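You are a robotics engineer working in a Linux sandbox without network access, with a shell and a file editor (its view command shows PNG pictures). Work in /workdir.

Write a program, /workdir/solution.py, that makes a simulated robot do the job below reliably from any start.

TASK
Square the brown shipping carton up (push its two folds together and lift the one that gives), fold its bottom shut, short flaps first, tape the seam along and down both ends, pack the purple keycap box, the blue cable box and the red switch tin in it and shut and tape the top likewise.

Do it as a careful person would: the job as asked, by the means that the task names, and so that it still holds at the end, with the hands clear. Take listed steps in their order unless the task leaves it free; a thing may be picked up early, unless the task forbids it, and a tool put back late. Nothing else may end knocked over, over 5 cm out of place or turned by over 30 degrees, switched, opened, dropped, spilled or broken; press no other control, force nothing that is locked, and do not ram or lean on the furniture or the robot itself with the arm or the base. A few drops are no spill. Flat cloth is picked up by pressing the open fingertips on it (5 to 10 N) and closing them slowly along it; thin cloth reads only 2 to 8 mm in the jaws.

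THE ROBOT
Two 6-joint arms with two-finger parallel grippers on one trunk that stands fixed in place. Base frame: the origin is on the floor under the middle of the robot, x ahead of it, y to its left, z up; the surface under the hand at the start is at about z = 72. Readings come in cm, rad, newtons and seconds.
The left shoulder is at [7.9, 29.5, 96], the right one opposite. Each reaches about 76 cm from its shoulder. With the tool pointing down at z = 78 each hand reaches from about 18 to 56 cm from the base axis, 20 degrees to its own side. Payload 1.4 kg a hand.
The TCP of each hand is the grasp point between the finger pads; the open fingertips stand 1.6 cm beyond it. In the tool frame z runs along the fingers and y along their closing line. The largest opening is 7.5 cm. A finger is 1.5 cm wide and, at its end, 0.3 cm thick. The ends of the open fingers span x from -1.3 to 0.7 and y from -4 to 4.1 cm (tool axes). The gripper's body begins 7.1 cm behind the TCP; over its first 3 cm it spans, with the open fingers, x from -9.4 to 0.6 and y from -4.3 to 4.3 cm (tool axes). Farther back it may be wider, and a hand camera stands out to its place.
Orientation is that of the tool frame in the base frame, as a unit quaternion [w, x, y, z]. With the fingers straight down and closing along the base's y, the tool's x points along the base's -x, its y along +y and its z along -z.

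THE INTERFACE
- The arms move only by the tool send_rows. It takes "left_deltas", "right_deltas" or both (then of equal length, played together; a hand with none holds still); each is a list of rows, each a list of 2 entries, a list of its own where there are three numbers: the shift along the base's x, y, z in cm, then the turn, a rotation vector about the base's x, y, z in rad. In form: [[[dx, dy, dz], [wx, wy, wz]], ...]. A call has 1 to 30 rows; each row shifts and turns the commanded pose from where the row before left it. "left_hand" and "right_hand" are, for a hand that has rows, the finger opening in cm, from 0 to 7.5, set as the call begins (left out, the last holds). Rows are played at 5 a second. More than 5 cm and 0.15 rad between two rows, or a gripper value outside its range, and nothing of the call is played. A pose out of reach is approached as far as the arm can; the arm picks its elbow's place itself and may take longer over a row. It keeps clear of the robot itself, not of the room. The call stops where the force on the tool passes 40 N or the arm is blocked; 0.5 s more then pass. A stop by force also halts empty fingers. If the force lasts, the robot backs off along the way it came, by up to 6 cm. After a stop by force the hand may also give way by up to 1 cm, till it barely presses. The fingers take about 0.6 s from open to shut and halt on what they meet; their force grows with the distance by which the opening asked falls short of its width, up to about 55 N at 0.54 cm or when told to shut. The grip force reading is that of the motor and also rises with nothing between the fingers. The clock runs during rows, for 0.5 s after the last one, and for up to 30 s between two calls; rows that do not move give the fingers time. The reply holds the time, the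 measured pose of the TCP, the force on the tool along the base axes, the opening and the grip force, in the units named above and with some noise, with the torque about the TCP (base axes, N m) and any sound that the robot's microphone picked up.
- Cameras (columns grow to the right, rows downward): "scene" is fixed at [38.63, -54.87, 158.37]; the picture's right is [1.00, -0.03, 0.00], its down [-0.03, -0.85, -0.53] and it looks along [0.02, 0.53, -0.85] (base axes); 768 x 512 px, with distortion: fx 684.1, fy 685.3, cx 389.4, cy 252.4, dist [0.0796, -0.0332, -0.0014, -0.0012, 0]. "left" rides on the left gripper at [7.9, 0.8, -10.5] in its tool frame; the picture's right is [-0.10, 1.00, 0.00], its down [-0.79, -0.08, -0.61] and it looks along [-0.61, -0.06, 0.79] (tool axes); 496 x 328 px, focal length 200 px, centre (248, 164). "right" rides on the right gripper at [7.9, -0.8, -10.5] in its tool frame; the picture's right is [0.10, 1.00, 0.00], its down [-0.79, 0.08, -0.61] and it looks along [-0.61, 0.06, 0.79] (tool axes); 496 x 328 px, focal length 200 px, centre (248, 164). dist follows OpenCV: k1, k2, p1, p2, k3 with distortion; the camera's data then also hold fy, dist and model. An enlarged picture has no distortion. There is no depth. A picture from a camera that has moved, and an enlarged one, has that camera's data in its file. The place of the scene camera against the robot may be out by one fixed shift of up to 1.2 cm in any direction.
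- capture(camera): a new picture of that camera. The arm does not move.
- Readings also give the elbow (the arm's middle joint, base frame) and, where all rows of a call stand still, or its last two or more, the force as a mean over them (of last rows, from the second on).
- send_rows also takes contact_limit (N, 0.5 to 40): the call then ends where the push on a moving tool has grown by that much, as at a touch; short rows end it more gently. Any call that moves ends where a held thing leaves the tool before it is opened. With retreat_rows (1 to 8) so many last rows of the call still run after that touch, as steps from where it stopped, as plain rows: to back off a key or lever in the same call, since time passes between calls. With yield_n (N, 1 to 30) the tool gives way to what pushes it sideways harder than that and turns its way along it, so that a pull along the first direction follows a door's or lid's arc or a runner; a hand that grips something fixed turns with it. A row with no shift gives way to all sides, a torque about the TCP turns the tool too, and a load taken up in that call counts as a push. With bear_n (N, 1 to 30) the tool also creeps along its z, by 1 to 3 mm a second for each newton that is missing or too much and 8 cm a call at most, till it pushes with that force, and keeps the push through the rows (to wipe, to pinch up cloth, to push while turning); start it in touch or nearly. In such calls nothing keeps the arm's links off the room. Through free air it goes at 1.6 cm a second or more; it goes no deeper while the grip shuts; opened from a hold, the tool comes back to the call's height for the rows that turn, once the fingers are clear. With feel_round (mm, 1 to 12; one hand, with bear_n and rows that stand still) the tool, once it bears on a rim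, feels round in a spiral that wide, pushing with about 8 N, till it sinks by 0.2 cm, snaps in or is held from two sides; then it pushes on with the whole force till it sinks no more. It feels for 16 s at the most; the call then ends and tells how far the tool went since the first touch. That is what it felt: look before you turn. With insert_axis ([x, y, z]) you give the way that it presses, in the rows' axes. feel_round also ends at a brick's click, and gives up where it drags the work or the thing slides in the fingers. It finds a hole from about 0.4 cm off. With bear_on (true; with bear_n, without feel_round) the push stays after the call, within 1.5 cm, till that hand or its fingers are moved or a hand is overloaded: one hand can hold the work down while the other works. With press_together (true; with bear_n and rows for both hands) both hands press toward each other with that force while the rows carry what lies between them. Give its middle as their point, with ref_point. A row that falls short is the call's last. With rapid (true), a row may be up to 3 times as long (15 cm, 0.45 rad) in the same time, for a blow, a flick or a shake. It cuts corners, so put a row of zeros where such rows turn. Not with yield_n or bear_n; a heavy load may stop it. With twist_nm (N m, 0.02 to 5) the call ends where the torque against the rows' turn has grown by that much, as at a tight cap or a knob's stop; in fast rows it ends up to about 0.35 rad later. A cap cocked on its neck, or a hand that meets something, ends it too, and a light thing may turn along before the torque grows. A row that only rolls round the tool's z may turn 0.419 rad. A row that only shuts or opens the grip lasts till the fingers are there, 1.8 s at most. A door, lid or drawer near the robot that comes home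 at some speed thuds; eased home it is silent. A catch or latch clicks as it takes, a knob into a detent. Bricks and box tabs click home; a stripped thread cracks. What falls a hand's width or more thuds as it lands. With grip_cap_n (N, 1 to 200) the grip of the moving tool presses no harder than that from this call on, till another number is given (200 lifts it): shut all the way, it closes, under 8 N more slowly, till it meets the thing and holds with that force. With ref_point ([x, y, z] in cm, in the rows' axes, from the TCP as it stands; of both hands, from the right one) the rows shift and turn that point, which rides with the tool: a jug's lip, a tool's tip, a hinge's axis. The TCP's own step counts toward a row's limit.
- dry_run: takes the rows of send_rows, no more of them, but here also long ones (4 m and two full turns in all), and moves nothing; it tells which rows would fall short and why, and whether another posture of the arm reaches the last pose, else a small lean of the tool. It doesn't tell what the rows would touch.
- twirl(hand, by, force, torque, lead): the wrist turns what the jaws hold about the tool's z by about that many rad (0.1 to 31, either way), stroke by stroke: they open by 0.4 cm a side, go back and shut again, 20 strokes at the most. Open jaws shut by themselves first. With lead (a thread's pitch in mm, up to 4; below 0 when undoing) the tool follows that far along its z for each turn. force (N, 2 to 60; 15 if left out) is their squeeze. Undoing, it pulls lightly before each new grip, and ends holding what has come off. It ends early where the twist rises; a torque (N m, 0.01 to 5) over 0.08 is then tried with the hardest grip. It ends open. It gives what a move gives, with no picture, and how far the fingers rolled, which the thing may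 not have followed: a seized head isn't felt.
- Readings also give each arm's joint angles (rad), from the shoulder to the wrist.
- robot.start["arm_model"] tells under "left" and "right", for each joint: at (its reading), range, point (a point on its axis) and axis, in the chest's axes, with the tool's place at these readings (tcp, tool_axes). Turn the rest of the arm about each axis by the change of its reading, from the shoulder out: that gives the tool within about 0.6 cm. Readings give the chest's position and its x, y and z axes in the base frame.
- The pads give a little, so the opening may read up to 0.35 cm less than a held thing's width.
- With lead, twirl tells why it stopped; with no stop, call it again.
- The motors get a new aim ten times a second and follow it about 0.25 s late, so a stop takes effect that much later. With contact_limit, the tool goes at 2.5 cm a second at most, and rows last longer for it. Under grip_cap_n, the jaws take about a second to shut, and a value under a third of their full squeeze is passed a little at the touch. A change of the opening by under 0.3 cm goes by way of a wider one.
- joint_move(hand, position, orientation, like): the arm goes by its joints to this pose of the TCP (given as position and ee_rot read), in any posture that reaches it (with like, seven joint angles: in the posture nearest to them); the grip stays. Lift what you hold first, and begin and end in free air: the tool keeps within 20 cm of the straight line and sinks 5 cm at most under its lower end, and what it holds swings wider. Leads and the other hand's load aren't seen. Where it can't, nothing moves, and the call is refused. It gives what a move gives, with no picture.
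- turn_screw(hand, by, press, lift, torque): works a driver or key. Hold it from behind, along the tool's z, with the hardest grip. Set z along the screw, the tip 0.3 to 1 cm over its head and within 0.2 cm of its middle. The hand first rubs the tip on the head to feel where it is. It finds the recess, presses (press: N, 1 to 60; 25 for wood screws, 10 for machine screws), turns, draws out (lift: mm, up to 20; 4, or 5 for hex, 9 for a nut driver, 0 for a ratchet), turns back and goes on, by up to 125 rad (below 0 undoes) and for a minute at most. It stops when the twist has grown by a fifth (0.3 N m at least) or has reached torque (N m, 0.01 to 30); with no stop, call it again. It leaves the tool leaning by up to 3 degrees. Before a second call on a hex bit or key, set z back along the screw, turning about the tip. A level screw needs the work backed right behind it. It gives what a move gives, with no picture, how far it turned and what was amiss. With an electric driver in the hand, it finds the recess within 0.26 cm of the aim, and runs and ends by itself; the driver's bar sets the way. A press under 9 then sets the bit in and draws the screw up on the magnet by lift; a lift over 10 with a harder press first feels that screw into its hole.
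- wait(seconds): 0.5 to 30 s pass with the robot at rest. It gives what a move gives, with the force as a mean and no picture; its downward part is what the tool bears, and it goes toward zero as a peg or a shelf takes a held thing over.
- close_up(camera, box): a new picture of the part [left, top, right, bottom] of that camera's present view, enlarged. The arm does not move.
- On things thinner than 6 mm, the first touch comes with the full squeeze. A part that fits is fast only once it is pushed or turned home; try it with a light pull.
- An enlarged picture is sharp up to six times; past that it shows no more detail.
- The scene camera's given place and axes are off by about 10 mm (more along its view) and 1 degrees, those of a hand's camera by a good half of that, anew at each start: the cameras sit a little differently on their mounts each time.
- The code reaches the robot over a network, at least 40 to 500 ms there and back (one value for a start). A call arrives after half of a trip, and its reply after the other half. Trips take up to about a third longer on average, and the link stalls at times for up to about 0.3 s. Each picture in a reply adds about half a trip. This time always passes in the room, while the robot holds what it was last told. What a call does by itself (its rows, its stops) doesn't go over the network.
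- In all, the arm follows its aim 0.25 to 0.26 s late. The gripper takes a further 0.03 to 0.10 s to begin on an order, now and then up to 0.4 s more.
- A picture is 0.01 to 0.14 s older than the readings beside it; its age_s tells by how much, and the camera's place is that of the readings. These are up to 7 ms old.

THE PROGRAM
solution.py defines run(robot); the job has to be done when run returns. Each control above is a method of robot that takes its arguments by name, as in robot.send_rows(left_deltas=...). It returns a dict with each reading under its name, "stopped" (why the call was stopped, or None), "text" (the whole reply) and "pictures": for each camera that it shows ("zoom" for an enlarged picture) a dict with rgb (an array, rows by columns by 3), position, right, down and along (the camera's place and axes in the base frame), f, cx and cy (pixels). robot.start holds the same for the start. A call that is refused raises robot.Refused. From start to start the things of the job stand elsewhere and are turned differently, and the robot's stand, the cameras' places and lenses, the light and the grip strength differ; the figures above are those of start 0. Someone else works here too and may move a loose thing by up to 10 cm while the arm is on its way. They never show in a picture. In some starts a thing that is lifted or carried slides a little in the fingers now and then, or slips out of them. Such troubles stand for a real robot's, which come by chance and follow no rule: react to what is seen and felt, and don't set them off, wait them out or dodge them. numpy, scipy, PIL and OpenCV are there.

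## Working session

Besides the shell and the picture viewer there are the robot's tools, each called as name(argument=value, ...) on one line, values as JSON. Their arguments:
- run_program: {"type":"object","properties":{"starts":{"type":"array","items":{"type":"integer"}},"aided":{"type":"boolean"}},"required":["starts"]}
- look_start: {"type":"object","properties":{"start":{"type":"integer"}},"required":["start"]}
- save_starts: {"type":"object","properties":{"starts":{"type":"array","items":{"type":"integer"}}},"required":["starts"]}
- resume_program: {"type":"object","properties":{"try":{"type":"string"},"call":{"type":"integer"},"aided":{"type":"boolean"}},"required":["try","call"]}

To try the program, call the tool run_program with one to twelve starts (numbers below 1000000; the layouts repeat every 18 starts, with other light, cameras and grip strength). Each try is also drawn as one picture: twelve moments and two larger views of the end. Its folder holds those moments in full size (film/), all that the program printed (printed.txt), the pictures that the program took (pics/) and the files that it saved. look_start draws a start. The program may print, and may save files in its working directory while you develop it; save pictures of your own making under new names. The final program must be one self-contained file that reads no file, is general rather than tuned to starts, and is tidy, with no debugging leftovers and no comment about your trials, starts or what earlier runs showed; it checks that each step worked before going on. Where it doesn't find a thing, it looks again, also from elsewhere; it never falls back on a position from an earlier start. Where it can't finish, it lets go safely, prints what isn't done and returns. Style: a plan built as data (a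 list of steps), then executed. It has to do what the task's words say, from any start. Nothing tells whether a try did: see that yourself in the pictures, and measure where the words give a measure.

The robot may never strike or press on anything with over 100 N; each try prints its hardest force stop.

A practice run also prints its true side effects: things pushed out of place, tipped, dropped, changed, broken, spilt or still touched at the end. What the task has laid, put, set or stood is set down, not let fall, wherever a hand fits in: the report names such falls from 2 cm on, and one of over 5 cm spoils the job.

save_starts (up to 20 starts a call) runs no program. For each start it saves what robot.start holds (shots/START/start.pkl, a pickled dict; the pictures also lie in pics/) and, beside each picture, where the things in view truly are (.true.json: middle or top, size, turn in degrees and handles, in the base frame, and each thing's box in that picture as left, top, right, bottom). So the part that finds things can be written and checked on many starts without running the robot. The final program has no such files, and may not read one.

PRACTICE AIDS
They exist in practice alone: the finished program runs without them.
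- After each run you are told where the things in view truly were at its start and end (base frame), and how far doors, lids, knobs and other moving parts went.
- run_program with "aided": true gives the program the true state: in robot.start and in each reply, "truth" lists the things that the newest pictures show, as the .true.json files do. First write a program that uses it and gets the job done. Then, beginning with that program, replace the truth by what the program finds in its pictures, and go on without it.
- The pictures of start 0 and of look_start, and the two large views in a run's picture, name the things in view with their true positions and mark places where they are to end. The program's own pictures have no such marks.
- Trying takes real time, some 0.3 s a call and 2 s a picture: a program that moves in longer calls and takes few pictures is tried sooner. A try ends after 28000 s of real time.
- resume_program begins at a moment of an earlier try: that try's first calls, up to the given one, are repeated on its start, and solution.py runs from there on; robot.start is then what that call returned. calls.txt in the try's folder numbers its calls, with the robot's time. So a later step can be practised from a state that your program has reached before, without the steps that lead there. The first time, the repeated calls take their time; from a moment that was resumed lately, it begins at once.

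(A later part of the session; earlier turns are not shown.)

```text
truly, parts that move: brown shipping carton left wall turns from 90 (shut) to 0 (open) degrees: 2 at the start, 2 to 134.1 on the way, 89.8 at the end; brown shipping carton back wall turns from 90 (shut) to 0 (open) degrees: 178 at the start, 45.9 to 178 on the way, 90.2 at the end; brown shipping carton front top flap turns from 90 (shut) to 0 (open) degrees: 0 at the start, -0.2 to 90.2 on the way, 90.2 at the end; brown shipping carton left top flap turns from 90 (shut) to 0 (open) degrees: 0 at the start, -0.2 to 131.1 on the way, 89.9 at the end; brown shipping carton front bottom flap turns from 90 (shut) to 0 (open) degrees: 0 at the start, -2.2 to 90.3 on the way, 90 at the end; brown shipping carton left bottom flap turns from 90 (shut) to 0 (open) degrees: 0 at the start, 0 to 133.3 on the way, 89.7 at the end; brown shipping carton back top flap turns from 90 (shut) to 0 (open) degrees: 0 at the start, -2.4 to 90.3 on the way, 90 at the end; brown shipping carton back bottom flap turns from 90 (shut) to 0 (open) degrees: 0 at the start, -1.3 to 90.3 on the way, 90 at the end
The carton is packed and taped.

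start 107: the program ran to its end; ended at 1467 s after 689 calls; force stops 0; side effects: none; picture: runs/072_start107/film.png
truly, at the start (base frame, cm): brown shipping carton middle [34.0, -5.8, 73.1], turned -90.0 degrees; purple keycap box middle [36.7, 23.8, 74.4], turned -54.0 degrees; brown shipping carton inside top [29.8, -5.8, 80.7], turned -90.0 degrees; blue cable box middle [44.5, 11.5, 74.7], turned -34.0 degrees; red switch tin middle [51.9, 21.0, 75.0], turned -50.0 degrees; brown shipping carton left bottom flap middle [25.8, -2.8, 73.7], turned to 0.0 degrees (shut 90.0, open 0.0); brown shipping carton front bottom flap middle [25.4, -5.8, 73.1], turned to 0.0 degrees (shut 90.0, open 0.0); brown shipping carton left wall middle [34.0, -2.8, 73.7], turned to 2.0 degrees (shut 90.0, open 0.0); brown shipping carton back bottom flap middle [25.3, -20.8, 74.0], turned to 0.0 degrees (shut 90.0, open 0.0); brown shipping carton back wall middle [34.0, -20.8, 74.0], turned to 178.0 degrees (shut 90.0, open 0.0); packing board middle [37.0, -13.3, 72.4], turned -90.0 degrees; brown shipping carton right bottom flap middle [25.7, -23.8, 73.3], turned to -0.0 degrees (shut 90.0, open 0.0); brown shipping carton left top flap middle [42.3, -2.8, 73.7], turned to 0.0 degrees (shut 90.0, open 0.0); brown shipping carton front top flap middle [42.7, -5.9, 73.1], turned to 0.0 degrees (shut 90.0, open 0.0); brown shipping carton right wall middle [33.9, -23.8, 73.3], turned to 2.0 degrees (shut 90.0, open 0.0); brown shipping carton back top flap middle [42.6, -20.8, 74.0], turned to 0.0 degrees (shut 90.0, open 0.0)
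truly, at the end (base frame, cm): brown shipping carton middle [51.4, -10.8, 77.9], turned -45.0 degrees; folded purple t-shirt middle [29.5, 59.9, 75.1], turned -89.0 degrees; folded purple t-shirt middle [29.2, 60.2, 73.0], turned -91.0 degrees; red tape gun middle [36.4, -41.8, 75.8], turned 4.0 degrees
truly, parts that move: brown shipping carton left bottom flap turns from 90 (shut) to 0 (open) degrees: 0 at the start, -0.7 to 135.8 on the way, 89.7 at the end; brown shipping carton front bottom flap turns from 90 (shut) to 0 (open) degrees: 0 at the start, -1.5 to 90.3 on the way, 90 at the end; brown shipping carton left wall turns from 90 (shut) to 0 (open) degrees: 2 at the start, 2 to 134.8 on the way, 89.7 at the end; brown shipping carton back bottom flap turns from 90 (shut) to 0 (open) degrees: 0 at the start, -1.5 to 90.3 on the way, 90 at the end; brown shipping carton back wall turns from 90 (shut) to 0 (open) degrees: 178 at the start, 45.2 to 178 on the way, 90.3 at the end; brown shipping carton right bottom flap turns from 90 (shut) to 0 (open) degrees: -0 at the start, -0.4 to 127.2 on the way, 89.7 at the end; brown shipping carton left top flap turns from 90 (shut) to 0 (open) degrees: 0 at the start, -1.3 to 131.1 on the way, 89.9 at the end; brown shipping carton front top flap turns from 90 (shut) to 0 (open) degrees: 0 at the start, -0.9 to 90.2 on the way, 90.2 at the end
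The carton is packed and taped.

start 108: the program ran to its end; ended at 1319 s after 696 calls; force stops 0; side effects: none; picture: runs/072_start108/film.png
truly, at the start (base frame, cm): brown shipping carton middle [34.6, -6.6, 73.1], turned -4.0 degrees; purple keycap box middle [26.4, 23.6, 74.4], turned -135.0 degrees; brown shipping carton inside top [34.2, -10.8, 80.7], turned -4.0 degrees; blue cable box middle [37.0, 18.3, 74.7], turned -94.0 degrees; red switch tin middle [52.0, 24.0, 75.0], turned 99.0 degrees; brown shipping carton left bottom flap middle [30.9, -14.6, 73.7], turned to 0.0 degrees (shut 90.0, open 0.0); brown shipping carton left wall middle [31.6, -6.4, 73.7], turned to 2.0 degrees (shut 90.0, open 0.0); brown shipping carton front bottom flap middle [33.9, -15.2, 73.1], turned to 0.0 degrees (shut 90.0, open 0.0); packing board middle [36.2, -11.7, 72.4], turned -90.0 degrees; brown shipping carton left top flap middle [32.2, 1.8, 73.7], turned to 0.0 degrees (shut 90.0, open 0.0); brown shipping carton front top flap middle [35.2, 2.0, 73.1], turned to 0.0 degrees (shut 90.0, open 0.0); brown shipping carton back top flap middle [50.2, 0.8, 74.0], turned to 0.0 degrees (shut 90.0, open 0.0); brown shipping carton back bottom flap middle [48.8, -16.4, 74.0], turned to 0.0 degrees (shut 90.0, open 0.0); brown shipping carton back wall middle [49.5, -7.8, 74.0], turned to 178.0 degrees (shut 90.0, open 0.0); red tape gun middle [34.7, -40.5, 75.8], turned 5.0 degrees
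truly, at the end (base frame, cm): brown shipping carton middle [51.4, -10.4, 77.9], turned -44.0 degrees; folded purple t-shirt middle [29.5, 59.9, 75.1], turned -89.0 degrees; folded purple t-shirt middle [29.2, 60.2, 73.0], turned -91.0 degrees
truly, parts that move: brown shipping carton left bottom flap turns from 90 (shut) to 0 (open) degrees: 0 at the start, -1.6 to 135.6 on the way, 89.7 at the end; brown shipping carton left wall turns from 90 (shut) to 0 (open) degrees: 2 at the start, 2 to 135 on the way, 89.9 at the end; brown shipping carton front bottom flap turns from 90 (shut) to 0 (open) degrees: 0 at the start, -1.3 to 90.3 on the way, 90 at the end; brown shipping carton left top flap turns from 90 (shut) to 0 (open) degrees: 0 at the start, -0.7 to 131.1 on the way, 89.7 at the end; brown shipping carton front top flap turns from 90 (shut) to 0 (open) degrees: 0 at the start, -3.1 to 90 on the way, 90 at the end; brown shipping carton back top flap turns from 90 (shut) to 0 (open) degrees: 0 at the start, -1.1 to 90.3 on the way, 90 at the end; brown shipping carton back bottom flap turns from 90 (shut) to 0 (open) degrees: 0 at the start, -1.5 to 90.3 on the way, 90 at the end; brown shipping carton back wall turns from 90 (shut) to 0 (open) degrees: 178 at the start, 45 to 178 on the way, 90.1 at the end
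The carton is packed and taped.

start 109: the program ran to its end; ended at 1387 s after 666 calls; force stops 0; side effects: none; picture: runs/072_start109/film.png
truly, at the start (base frame, cm): brown shipping carton middle [32.3, -9.1, 73.1], turned -92.0 degrees; purple keycap box middle [34.6, 15.6, 74.4], turned 166.0 degrees; brown shipping carton inside top [28.1, -8.9, 80.7], turned -92.0 degrees; blue cable box middle [49.7, 6.5, 74.7], turned -175.0 degrees; red switch tin middle [48.9, 23.9, 74.7], turned 150.0 degrees; brown shipping carton left wall middle [32.4, -6.1, 73.7], turned to 2.0 degrees (shut 90.0, open 0.0); brown shipping carton left bottom flap middle [24.2, -5.8, 73.7], turned to 0.0 degrees (shut 90.0, open 0.0); brown shipping carton front bottom flap middle [23.7, -8.8, 73.1], turned to 0.0 degrees (shut 90.0, open 0.0); packing board middle [37.0, -15.3, 72.4], turned -92.0 degrees; brown shipping carton left top flap middle [40.6, -6.4, 73.7], turned to 0.0 degrees (shut 90.0, open 0.0); brown shipping carton back wall middle [31.7, -24.1, 74.0], turned to 178.0 degrees (shut 90.0, open 0.0); brown shipping carton front top flap middle [40.9, -9.4, 73.1], turned to 0.0 degrees (shut 90.0, open 0.0); brown shipping carton back bottom flap middle [23.1, -23.7, 74.0], turned to 0.0 degrees (shut 90.0, open 0.0); brown shipping carton back top flap middle [40.4, -24.4, 74.0], turned to 0.0 degrees (shut 90.0, open 0.0); brown shipping carton right wall middle [31.6, -27.1, 73.3], turned to 2.0 degrees (shut 90.0, open 0.0); brown shipping carton right bottom flap middle [23.4, -26.8, 73.3], turned to -0.0 degrees (shut 90.0, open 0.0)
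truly, at the end (base frame, cm): brown shipping carton middle [51.6, -10.3, 77.9], turned -45.0 degrees; folded purple t-shirt middle [29.5, 59.9, 75.1], turned -89.0 degrees; folded purple t-shirt middle [29.2, 60.2, 73.0], turned -91.0 degrees; red tape gun middle [34.2, -43.9, 75.8], turned 3.0 degrees
truly, parts that move: brown shipping carton left wall turns from 90 (shut) to 0 (open) degrees: 2 at the start, 2 to 134.9 on the way, 89.9 at the end; brown shipping carton left bottom flap turns from 90 (shut) to 0 (open) degrees: 0 at the start, -1.7 to 129.7 on the way, 89.7 at the end; brown shipping carton front bottom flap turns from 90 (shut) to 0 (open) degrees: 0 at the start, -2.3 to 90.3 on the way, 90 at the end; brown shipping carton left top flap turns from 90 (shut) to 0 (open) degrees: 0 at the start, -0.4 to 129.6 on the way, 89.7 at the end; brown shipping carton back wall turns from 90 (shut) to 0 (open) degrees: 178 at the start, 45.1 to 178 on the way, 90.1 at the end; brown shipping carton front top flap turns from 90 (shut) to 0 (open) degrees: 0 at the start, -0.6 to 90 on the way, 90 at the end; brown shipping carton back bottom flap turns from 90 (shut) to 0 (open) degrees: 0 at the start, -1.5 to 90.3 on the way, 90 at the end; brown shipping carton back top flap turns from 90 (shut) to 0 (open) degrees: 0 at the start, -2.7 to 90.3 on the way, 89.9 at the end
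The carton is packed and taped.

start 110: the program ran to its end; ended at 1392 s after 690 calls; force stops 0; side effects: none; picture: runs/072_start110/film.png
truly, at the start (base frame, cm): brown shipping carton middle [45.0, -8.3, 73.1], turned -93.0 degrees; purple keycap box middle [39.6, 21.6, 74.4], turned -46.0 degrees; brown shipping carton inside top [40.8, -8.1, 80.7], turned -93.0 degrees; blue cable box middle [66.3, 14.8, 74.7], turned -93.0 degrees; red switch tin middle [58.4, 8.2, 75.0], turned -68.0 degrees; brown shipping carton back bottom flap middle [35.6, -22.8, 74.0], turned to 0.0 degrees (shut 90.0, open 0.0); brown shipping carton back wall middle [44.3, -23.2, 74.0], turned to 178.0 degrees (shut 90.0, open 0.0); brown shipping carton front bottom flap middle [36.4, -7.8, 73.1], turned to 0.0 degrees (shut 90.0, open 0.0); brown shipping carton left bottom flap middle [36.9, -4.9, 73.7], turned to 0.0 degrees (shut 90.0, open 0.0); packing board middle [47.6, -15.9, 72.4], turned -93.0 degrees; brown shipping carton left wall middle [45.1, -5.2, 73.7], turned to 2.0 degrees (shut 90.0, open 0.0); brown shipping carton back top flap middle [52.9, -23.6, 74.0], turned to 0.0 degrees (shut 90.0, open 0.0); brown shipping carton front top flap middle [53.6, -8.7, 73.1], turned to 0.0 degrees (shut 90.0, open 0.0); brown shipping carton left top flap middle [53.4, -5.6, 73.7], turned to 0.0 degrees (shut 90.0, open 0.0); red tape gun middle [44.6, -44.6, 75.8], turned 2.0 degrees
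truly, at the end (base frame, cm): brown shipping carton middle [51.5, -10.8, 77.9], turned -46.0 degrees; red tape gun middle [45.9, -43.6, 75.8], turned 2.0 degrees; brown shipping carton back top flap middle [43.3, -18.9, 82.7], turned to 90.0 degrees (shut 90.0, open 0.0); brown shipping carton back wall middle [40.6, -21.6, 77.9], turned to 90.3 degrees (shut 90.0, open 0.0)
truly, parts that move: brown shipping carton back bottom flap turns from 90 (shut) to 0 (open) degrees: 0 at the start, -1.4 to 90.2 on the way, 90 at the end; brown shipping carton back wall turns from 90 (shut) to 0 (open) degrees: 178 at the start, 45.7 to 178 on the way, 90.3 at the end; brown shipping carton front bottom flap turns from 90 (shut) to 0 (open) degrees: 0 at the start, -2.2 to 90.3 on the way, 90 at the end; brown shipping carton left bottom flap turns from 90 (shut) to 0 (open) degrees: 0 at the start, 0 to 134.1 on the way, 89.7 at the end; brown shipping carton left wall turns from 90 (shut) to 0 (open) degrees: 2 at the start, 2 to 134.3 on the way, 89.7 at the end; brown shipping carton back top flap turns from 90 (shut) to 0 (open) degrees: 0 at the start, -2.1 to 90.3 on the way, 90 at the end; brown shipping carton front top flap turns from 90 (shut) to 0 (open) degrees: 0 at the start, 0 to 90.3 on the way, 90.2 at the end; brown shipping carton left top flap turns from 90 (shut) to 0 (open) degrees: 0 at the start, -0.6 to 131.1 on the way, 89.9 at the end
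Could not pack the red switch tin: stopped in row 6 (left hand): the held thing left the tool; the commanded pose is now the measured one
The carton is packed and taped.

start 111: the program ran to its end; ended at 1417 s after 689 calls; force stops 0; side effects: none; picture: runs/072_start111/film.png
truly, at the start (base frame, cm): brown shipping carton middle [47.0, -18.9, 73.1], turned -87.0 degrees; purple keycap box middle [36.8, 5.3, 74.4], turned 102.0 degrees; brown shipping carton inside top [42.8, -19.1, 80.7], turned -87.0 degrees; blue cable box middle [47.7, -1.8, 74.7], turned -39.0 degrees; red switch tin middle [61.6, 2.9, 75.0], turned 13.0 degrees; folded purple t-shirt middle [39.5, 44.9, 75.1], turned -89.0 degrees; folded purple t-shirt middle [39.2, 45.2, 73.0], turned -91.0 degrees; brown shipping carton front bottom flap middle [38.4, -19.4, 73.1], turned to 0.0 degrees (shut 90.0, open 0.0); brown shipping carton left bottom flap middle [38.6, -16.3, 73.7], turned to 0.0 degrees (shut 90.0, open 0.0); brown shipping carton back bottom flap middle [39.2, -34.3, 74.0], turned to 0.0 degrees (shut 90.0, open 0.0); brown shipping carton left wall middle [46.9, -15.9, 73.7], turned to 2.0 degrees (shut 90.0, open 0.0); packing board middle [48.0, -25.4, 72.4], turned -91.0 degrees; brown shipping carton back wall middle [47.8, -33.9, 74.0], turned to 178.0 degrees (shut 90.0, open 0.0); brown shipping carton left top flap middle [55.1, -15.5, 73.7], turned to 0.0 degrees (shut 90.0, open 0.0); brown shipping carton front top flap middle [55.7, -18.4, 73.1], turned to 0.0 degrees (shut 90.0, open 0.0); brown shipping carton back top flap middle [56.4, -33.4, 74.0], turned to 0.0 degrees (shut 90.0, open 0.0)
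truly, at the end (base frame, cm): brown shipping carton middle [51.3, -11.8, 77.9], turned -45.0 degrees; folded purple t-shirt middle [39.2, 45.0, 75.1], turned -89.0 degrees; folded purple t-shirt middle [39.1, 45.3, 73.0], turned -91.0 degrees; red tape gun middle [47.2, -53.0, 75.8], turned 5.0 degrees; brown shipping carton back top flap middle [43.2, -19.9, 82.7], turned to 90.0 degrees (shut 90.0, open 0.0); brown shipping carton back wall middle [40.4, -22.6, 77.9], turned to 90.2 degrees (shut 90.0, open 0.0); purple t-shirt middle [68.1, 40.1, 74.4], its own corners (two of the hem, then the upper outer ends) [[61.3, 39.0, 72.1], [63.8, 39.3, 72.2], [71.4, 35.6, 72.1], [60.6, 51.0, 72.1]], the middle of its top edge [72.7, 45.1, 72.2], 20% lying open; brown shipping carton right top flap middle [50.7, -22.1, 82.3], turned to 89.9 degrees (shut 90.0, open 0.0)
truly, parts that move: brown shipping carton front bottom flap turns from 90 (shut) to 0 (open) degrees: 0 at the start, -1.6 to 90.3 on the way, 90 at the end; brown shipping carton left bottom flap turns from 90 (shut) to 0 (open) degrees: 0 at the start, -1.2 to 132.1 on the way, 89.7 at the end; brown shipping carton back bottom flap turns from 90 (shut) to 0 (open) degrees: 0 at the start, -2 to 90.3 on the way, 90 at the end; brown shipping carton left wall turns from 90 (shut) to 0 (open) degrees: 2 at the start, 2 to 132.5 on the way, 89.8 at the end; brown shipping carton back wall turns from 90 (shut) to 0 (open) degrees: 178 at the start, 47.5 to 178 on the way, 90.2 at the end; brown shipping carton left top flap turns from 90 (shut) to 0 (open) degrees: 0 at the start, -2.5 to 131 on the way, 90 at the end; brown shipping carton front top flap turns from 90 (shut) to 0 (open) degrees: 0 at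 the start, -2.3 to 90.3 on the way, 90.2 at the end; brown shipping carton back top flap turns from 90 (shut) to 0 (open) degrees: 0 at the start, -1.5 to 90.3 on the way, 90 at the end
The carton is packed and taped.
```

```bash
cd /workdir; ls; ls runs | tail -15; wc -l solution.py src/[a-z]_*.py
```

```text
__pycache__
dev
pics
runs
shots
solution.py
src
start0
tmp
069_start51
070_start61
071_start61
072_start100
072_start101
072_start102
072_start103
072_start104
072_start105
072_start106
072_start107
072_start108
072_start109
072_start110
072_start111
  2008 solution.py
   118 src/a_geom.py
   318 src/b_arms.py
   157 src/c_things.py
   332 src/d_vision.py
   128 src/e_job.py
   138 src/f_see.py
   122 src/g_items.py
    68 src/h_gun.py
   171 src/i_square.py
   157 src/j_flaps.py
   131 src/k_tape.py
   103 src/l_pack.py
    99 src/m_plan.py
  4050 total
```

```bash
cd /workdir; ls runs/072_start104 runs/072_start104/pics | head -80; cat runs/072_start104/printed.txt | head -40
```

```text
runs/072_start104:
calls.txt
film
film.png
pics
printed.txt
solution.py

runs/072_start104/pics:
000_left.json
000_left.png
000_right.json
000_right.png
000_scene.json
000_scene.png
004_zoom.json
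004_zoom.png
007_left.json
007_left.png
008_left.json
008_left.png
011_left.json
011_left.png
013_left.json
013_left.png
015_left.json
015_left.png
018_left.json
018_left.png
020_left.json
020_left.png
023_left.json
023_left.png
029_right.json
029_right.png
030_right.json
030_right.png
032_right.json
032_right.png
035_right.json
035_right.png
038_right.json
038_right.png
041_right.json
041_right.png
044_right.json
044_right.png
046_right.json
046_right.png
050_right.json
050_right.png
051_zoom.json
051_zoom.png
054_zoom.json
054_zoom.png
056_left.json
056_left.png
059_left.json
059_left.png
061_left.json
061_left.png
064_zoom.json
064_zoom.png
065_left.json
065_left.png
068_zoom.json
068_zoom.png
069_left.json
069_left.png
082_zoom.json
082_zoom.png
083_left.json
083_left.png
086_zoom.json
086_zoom.png
087_left.json
087_left.png
090_zoom.json
090_zoom.png
091_left.json
Could not make room on the board: a move fell short
Could not pack the red switch tin: no way to take the red switch tin
Could not pack the red switch tin: no way to take the red switch tin
Could not pack the red switch tin: no way to take the red switch tin
Could not pack the red switch tin: no way to take the red switch tin
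Not done: pack the red switch tin; bend the left short flap of the top in; bend the right short flap of the top in; fold the short flaps of the top shut; fold the far long flap of the top; fold the near long flap of the top; tape the top; put the tape gun back; take the hands away
```

```bash
cd /workdir; cat src/f_see.py src/g_items.py
```

```text
    # ---- finding things

    def pictures(self, point, width):
        """Pictures of the cameras that have a point in view."""
        def shows(arm):
            p, R = arm.pose
            way = (point - p) @ R - Eyes.LENS
            return norm(way) < 50 and unit(way) @ Eyes.SIGHT > .6
        return [self.eyes.scene(point, width)] + [self.eyes.hand(arm) for arm in self.body.arms if shows(arm)]

    def inside_board(self, points):
        return ((22, 38) - np.abs((np.atleast_2d(points)[:, :2] - self.board[:2]) @ rz(self.board[2])[:2, :2])).min(1)

    def ground(self, place):
        """The height from the board's top at which a thing rests."""
        return float(np.interp(self.inside_board(place)[0], (-4, -.3, 0), (-.9, -.1, 0)))

    def spot(self, thing, pictures, middle, reach):
        """Look for an item or the gun round a place in these pictures; tells whether it is there."""
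        for picture in pictures:
            eye = picture.pose[0]
            if self.carton.corner < 150 and norm((self.carton.centre - eye)[:2]) < norm((middle - eye)[:2]):
                picture.hide(np.pad(self.carton.corners(), ((0, 0), (0, 1))), .5)
        plan = plan_view(pictures, thing.tone, middle, reach, BOARD + (4.5 if thing is self.gun else 2.5))
        if thing is self.gun:
            places = [match(plan, middle, gun_shape, range(0, 360, 6))[1:]]
        else:
            places = [place for place in blobs(plan, middle, thing.size[0] * thing.size[1])
                      if box_gap(np.array([[*place[:2], BOARD + 3, 0]]), stack(self.gun.bulk())) > 2]
        if thing.x is not None:
            places.insert(0, (thing.x, thing.y, thing.turn))

        def shape(x):
            return replace(thing, x=x[0], y=x[1], turn=x[2], lean=x[3:]).boxes()
        fits = [self.eyes.locate(shape, np.r_[place, self.ground(place), 0, 0], (1, 1, 7, .07, 1, 1), pictures,
                                 tone=thing.tone, spans=(28, 7), pitch=.5) for place in places]
        best = max(fits, key=lambda fit: fit.share * min(fit.count, 40), default=None)
        DEBUG_SPOT(thing, best)
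        if best is None or best.share < .6 or best.count < 20:
            return False
        (thing.x, thing.y, thing.turn), thing.lean = best.x[:3], best.x[3:]
        return True

    def peer(self, arm, point):
        """A hand's picture of a point from high up, on the arm's own side of it."""
        out = point - arm.base
        R = rz(bearing(out)) @ ry(-np.clip((norm(out[:2]) - 45) * 1.2, -10, 30)) @ DOWN
        self.go(arm, (point - R @ (Eyes.SIGHT * 34 + Eyes.LENS), R), 7.5)
        return self.eyes.hand(arm)

    def look_from(self, arm, point, offset):
        """A hand's picture of a point from so far off it, with the wrist rolled as suits the arm."""
        boxes = self.obstacles()
        turns = [frame(-offset, Z) @ rz(roll) @ frame(Eyes.SIGHT, X).T for roll in range(-180, 180, 15)]
        self.go(arm, max(((point + offset - R @ Eyes.LENS, R) for R in turns), key=lambda pose: self.ease(arm, [pose], boxes, 7.5)), 7.5)
        return self.eyes.hand(arm)

    def find(self, thing):
        """Locate an item or the gun: where it was last seen, else all over the board. Gives how far it had moved."""
        known = thing.x is not None
        last = thing.centre if known else vec(*self.board[:2], BOARD) + Y * (-28 if thing is self.gun else 28)
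        if not (known and self.spot(thing, self.pictures(last, 60), last, 24)):
            arm = self.right if thing is self.gun else self.left
            for point in last, last + X * 8, last - X * 8, last - Y * arm.sign * 20, last - Y * arm.sign * 35:
                if self.spot(thing, [self.peer(arm, point), self.eyes.scene()], point, 32):
                    break
            else:
                raise Trouble(f'the {thing.name} is not to be seen')
        return norm(thing.centre - last)

    def survey(self):
        """Find the gun, the things to pack and the bare table left of the work."""
        self.find(self.gun)
        self.go(self.right, self.right.away)
        middle = vec(*self.board[:2], BOARD) + Y * 30
        pictures = [self.eyes.scene(middle, 80)] + [self.peer(self.left, at) for at in (SHELF, SHELF + X * 14, middle + X * 8)]
        for item in self.items.values():
            if not self.spot(item, pictures, middle, 32):
                self.find(item)
        self.bare = cv2.medianBlur(plan_view(pictures, 'bare', SHELF, 30, BOARD - .5), 5)
        keep('survey', *pictures)

    @staticmethod
    def silhouette_search(carton, picture):
        """The place and turn, far round the last known ones, at which a carton best covers the brown in a picture."""
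        brown = cv2.resize((picture.tones['card'] - .5) * picture.free, None, fx=.2, fy=.2, interpolation=cv2.INTER_AREA)
        origin = vec(carton.x, carton.y, 0)
        corners = carton.corners() - origin

        def cover(change):
            mask = np.zeros_like(brown)
            pixels = picture.project(corners @ rz(change[2]).T + origin + (*change[:2], 0)) / 5
            cv2.fillConvexPoly(mask, cv2.convexHull(np.rint(pixels).astype('int32')), 1)
            return (mask * brown).sum()
        return max(np.mgrid[-14:15:2, -14:15:2, -36:37:12].reshape(3, -1).T, key=cover) + carton.place

    def fit_carton(self, carton, place, pictures, flaps, corner):
        """Fit a carton near a place to pictures, with so much doubt about the angles of flaps and corner."""
        def shaped(x):
            return replace(carton, x=x[0], y=x[1], turn=x[2], corner=x[3], flaps=x[4:8], lean=x[8:])
        flaps = np.broadcast_to(flaps, 4) * (carton.stance != 'lying') + .5
        fit = self.eyes.locate(lambda x: shaped(x).boxes(), np.r_[place, carton.corner, carton.flaps, 0, 0, 0],
                               np.r_[1.2, 1.2, 5, corner, flaps, .15, .3, .3], pictures)
        DEBUG_CARTON(shaped(fit.x), fit, pictures)
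        return shaped(fit.x), fit

    def see_carton(self, flaps=0., corner=1.5):
        """Locate the carton, farther round and with the hands away if need be. Gives how far it had moved."""
        carton = self.carton
        for attempt, enough in enumerate((.7, .67, .6)):
            if attempt == 2:
                self.stand_back()
            pictures = self.pictures(carton.centre, 90 if attempt else 62)
            place = self.silhouette_search(carton, pictures[0]) if attempt else carton.place
            seen, fit = self.fit_carton(carton, place, pictures, np.add(flaps, 8 if attempt else 2), corner)
            if fit.share > enough and fit.count > 30:
                self.carton = seen
                return seen.off(carton.place)
        raise Trouble('the carton is not as it should be')

    def reach(self, goals, gap):
        """Bring the hands to poses, one after the other."""
        body = self.body
        for arm in sorted(goals, key=lambda arm: -body.apart(arm, arm.joints(goals[arm]))):
            if body.apart(arm, arm.joints(goals[arm])) < 0:
                self.go(body.other(arm), body.other(arm).away)
            self.go(arm, goals[arm], gap[arm] if isinstance(gap, dict) else gap)

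    def approach(self, look, hovers, gap):
        """Bring the hands to hovers() and look again, until the thing has stayed where it was."""
        self.reach(hovers(), gap)
        for _ in range(4):
            moved = look()
            self.reach(hovers(), gap)
            if moved < 1.5:
                return
        raise Trouble('the thing does not stay where it is')

    # ---- picking and placing the things to pack

    def surroundings(self, item):
        """What a hand must not touch while it handles an item."""
        return self.obstacles(BOARD - 1.5, item)

    def fits(self, arm, pose, boxes, gap, spare=0):
        """Whether the hand can be at a pose, and come to it from above."""
        return all(arm.margin(at) > .02 + spare / 8 and self.body.room(arm, arm.joints(at), boxes, gap) > .4 + spare / 2
                   for at in (pose, (pose[0] + Z * 3, pose[1])))

    @staticmethod
    def holding(item, grasp):
        """The hand's pose for a grasp: its turn, its leans along and across the item, its offset and its depth."""
        turn, along, across, offset, depth = grasp
        axes = rz(item.turn * (not item.round) + turn)
        return tip(item.centre + axes @ (-offset, 0, item.size[2] / 2 - depth), axes @ rx(across) @ ry(along) @ DOWN)[:2]

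    def packing_grasps(self, item):
        """Shallow grasps near one end with the camera raised, with which the hand fits into the carton."""
        return [(turn, 4, 0, max(item.size[0] / 2 - 2.6, 0), 1.7) for turn in range(0, 360, 30 if item.round else 180)]

    def any_grasps(self, item):
        return sorted(((turn, along, across, 0, 2.2) for turn in range(0, 360, 30 if item.round else 180)
                       for along in range(-40, 31, 10) for across in (0, -8, 8, -16, 16, -24, 24, -32, 32)),
                      key=lambda grasp: abs(grasp[1]) + 6 * abs(grasp[2]))

    def usable(self, item, grasps, spare=0):
        boxes = self.surroundings(item)
        return (grasp for grasp in grasps if self.fits(self.left, self.holding(item, grasp), boxes, 7.5, spare))

    def pick(self, item, grasps):
        """Take an item with the left hand and lift it a little. Gives the grasp that was used."""
        arm, body = self.left, self.body

        def hovers():
            nonlocal grasp
            grasp = next(self.usable(item, grasps, .5), None) or next(self.usable(item, grasps), None)
            if grasp is None:
                raise Trouble(f'no way to take the {item.name}')
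            p, R = self.holding(item, grasp)
            return {arm: (p - R[:, 2] * back, R)}
        grasp = None
        for back in 7, 3.8:
            self.approach(lambda: self.find(item), hovers, 7.5)
        p, R = self.holding(item, grasp)
        body.move({arm: (p - R[:, 2] * 2.8, R)})
        body.settle(arm)
        body.move({arm: (p, R)}, step=.5)
        body.shut(arm, 24)
        self.check_grip(arm, item.size[1], item.name)
        ball = item.size[2] / 2
        spots = np.mgrid[-1:2, -1:2:2, 0:1].reshape(3, -1).T * (vec(*item.size) / 2 - ball) @ rz(item.turn).T + item.centre
        arm.load = 1., (item.centre - p) @ R, np.c_[(spots - p) @ R, np.full(6, ball)]
        self.taken_from = p, R
        body.move({arm: (p - R[:, 2] * 6, R)}, step=1.5)
        self.check_grip(arm, item.size[1], item.name)
        return grasp

    def put_down(self, p, R):
        """Set down what the left hand holds, with the hand at this pose."""
        arm, body = self.left, self.body
        body.travel(arm, (p + Z * 6, R), self.obstacles(BOARD + 3.5))
        body.move({arm: (p + Z * 1.5, R)}, step=1.5)
        body.move({arm: (p, R, -Z * 2)}, step=.4)
        arm.load = None
        body.grip(arm, 7.5)
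        body.move({arm: (p - R[:, 2] * 8, R)})

    def check_grip(self, arm, width, name, give=.7):
        if not -give < arm.gap - width < 1.2:
            raise Trouble(f'the {name} is not in the hand')

    def shelf_places(self, item):
        """Level, bare places clear of the work where an item can wait and be taken for packing, nearest first."""
        others = stack([box for other in self.items.values() if other is not item for box in other.boxes()])
        options = sorted(np.mgrid[26:53:2, 20:46:1.5, 0:360:90].reshape(3, -1).T,
                         key=lambda place: norm(place[:2] - (item.x, item.y)) / 3 - abs(place[0] - SHELF[0]))
        nearest = self.board[0] - 21, self.opening_place()[1] + 36
        for x, y, turn in options:
            points = np.mgrid[-1:1.1:.25, -1:1.1:.5, 0:1].reshape(3, -1).T * item.size / 2 @ rz(turn).T + (x, y, BOARD)
            inside = self.inside_board(points)
            cells = np.rint(((points - (x, y, 0)) * 1.3 + (x, y, 0) - SHELF)[:, :2] * 3).astype(int) + len(self.bare) // 2
            level, on_board = inside.max() < -1, np.median(inside) > 1.8
            cluttered = (self.bare[tuple(cells.T)] < .05) & (inside < -2)
            if (level or on_board) and (points.min(0)[:2] > nearest).all() and cluttered.mean() < .05 \
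                    and box_gap(np.c_[points + Z, np.zeros(len(points))], others) > 3.5:
                yield dict(x=x, y=y, turn=turn, lean=vec(-.9 * level, 0, 0))

    def ready(self, item, spare=0):
        """Whether an item lies clear of the work and can be taken for packing."""
        edge = min(centre[1] - np.abs(axes[1]) @ half for centre, axes, half in item.boxes())
        return edge > self.opening_place()[1] + 34 and any(self.usable(item, self.packing_grasps(item), spare))

    def set_aside(self, item):
        """Move an item to where it is out of the way and can be taken for packing."""
        arm = self.left
        turn, along, across, offset, depth = self.pick(item, self.any_grasps(item))
        boxes, before, load = self.surroundings(item), dict(vars(item)), arm.load
        arm.load = None
        for place in self.shelf_places(replace(item)):
            vars(item).update(place)
            p, R = self.holding(item, (turn + place['turn'] * item.round, along, across / 2, offset, depth))
            if self.fits(arm, (p, R), boxes, 7.5) and arm.margin((p, R)) > .1 and self.ready(item, 1):
                break
        else:
            vars(item).update(before)
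            p, R = self.holding(item, (turn, along, across, offset, depth))
        arm.load = load
        self.put_down(p, R)
        self.find(item)

    def make_room(self):
        """Set the things to pack aside, the nearest first."""
        for item in sorted(self.items.values(), key=lambda item: item.x):
            if not self.ready(item):
                self.set_aside(item)
        for item in self.items.values():
            if not self.ready(item):
                raise Trouble(f'the {item.name} could not be set aside')
        self.stand_back()
```

View /workdir/runs/072_start104/film.png

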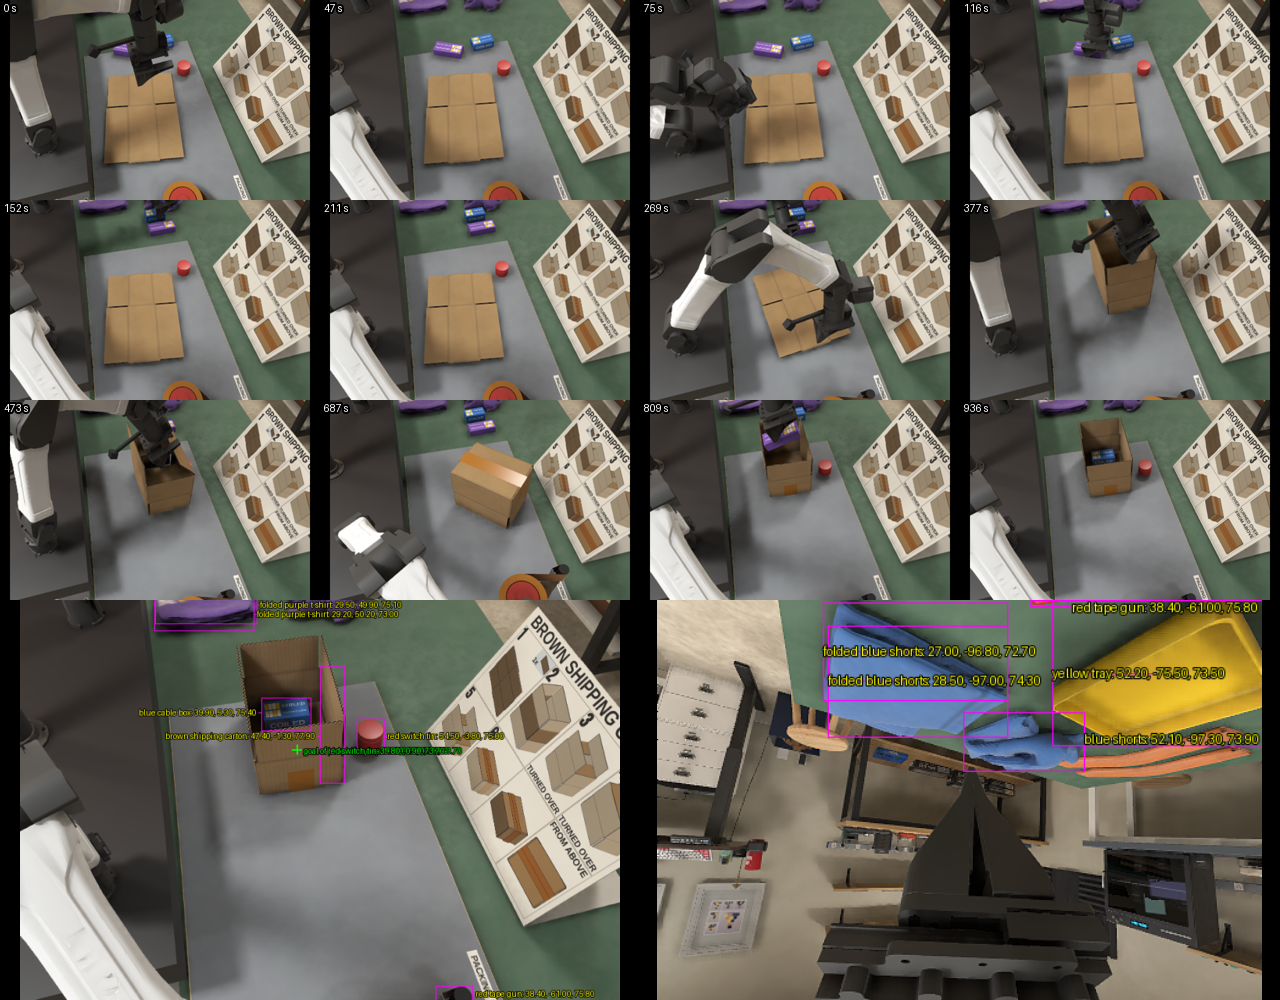

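```bash
cd /workdir; sed -n 48,125p runs/072_start104/calls.txt | cut -c1-170
```

```text
48 109.5 s send_rows
49 109.5 s close_up
50 109.6 s capture
51 110.7 s send_rows
52 111.6 s send_rows
53 111.7 s close_up
54 111.8 s capture
55 112.8 s send_rows
56 113.7 s send_rows
57 115.7 s send_rows
58 118.9 s send_rows
59 120.4 s send_rows
60 124.5 s send_rows
61 125.8 s send_rows
62 127.4 s send_rows
63 128.9 s send_rows
64 130.5 s send_rows
65 130.6 s close_up
66 130.7 s capture
67 133.7 s send_rows
68 133.7 s close_up
69 133.8 s capture
70 134.8 s send_rows
71 135.8 s send_rows
72 135.9 s close_up
73 136.0 s capture
74 137.0 s send_rows
75 137.9 s send_rows
76 139.9 s send_rows
77 143.1 s send_rows
78 144.6 s send_rows
79 147.2 s send_rows
80 148.6 s send_rows
81 150.2 s send_rows
82 151.7 s send_rows
83 153.3 s send_rows
84 153.3 s close_up
85 153.4 s capture
86 157.1 s send_rows
87 157.1 s close_up
88 157.2 s capture
89 159.9 s send_rows
90 161.0 s send_rows
91 161.1 s close_up
92 161.2 s capture
93 162.2 s send_rows
94 163.2 s send_rows
95 165.2 s send_rows
96 168.5 s send_rows
97 170.1 s send_rows
98 175.5 s send_rows
99 176.3 s send_rows
100 177.1 s joint_move
101 178.0 s send_rows
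102 180.9 s send_rows
103 186.3 s send_rows
104 187.7 s send_rows
105 189.2 s send_rows
106 190.8 s send_rows
107 192.3 s send_rows
108 197.8 s send_rows
109 197.8 s close_up
110 204.5 s send_rows
111 204.5 s capture
112 211.2 s send_rows
113 211.5 s close_up
114 214.8 s send_rows
115 214.9 s capture
116 214.9 s close_up
117 217.8 s send_rows
118 217.8 s close_up
119 217.9 s capture
120 219.5 s send_rows
121 221.1 s send_rows
122 222.0 s send_rows
123 224.4 s send_rows
124 225.7 s send_rows
125 228.1 s send_rows
```

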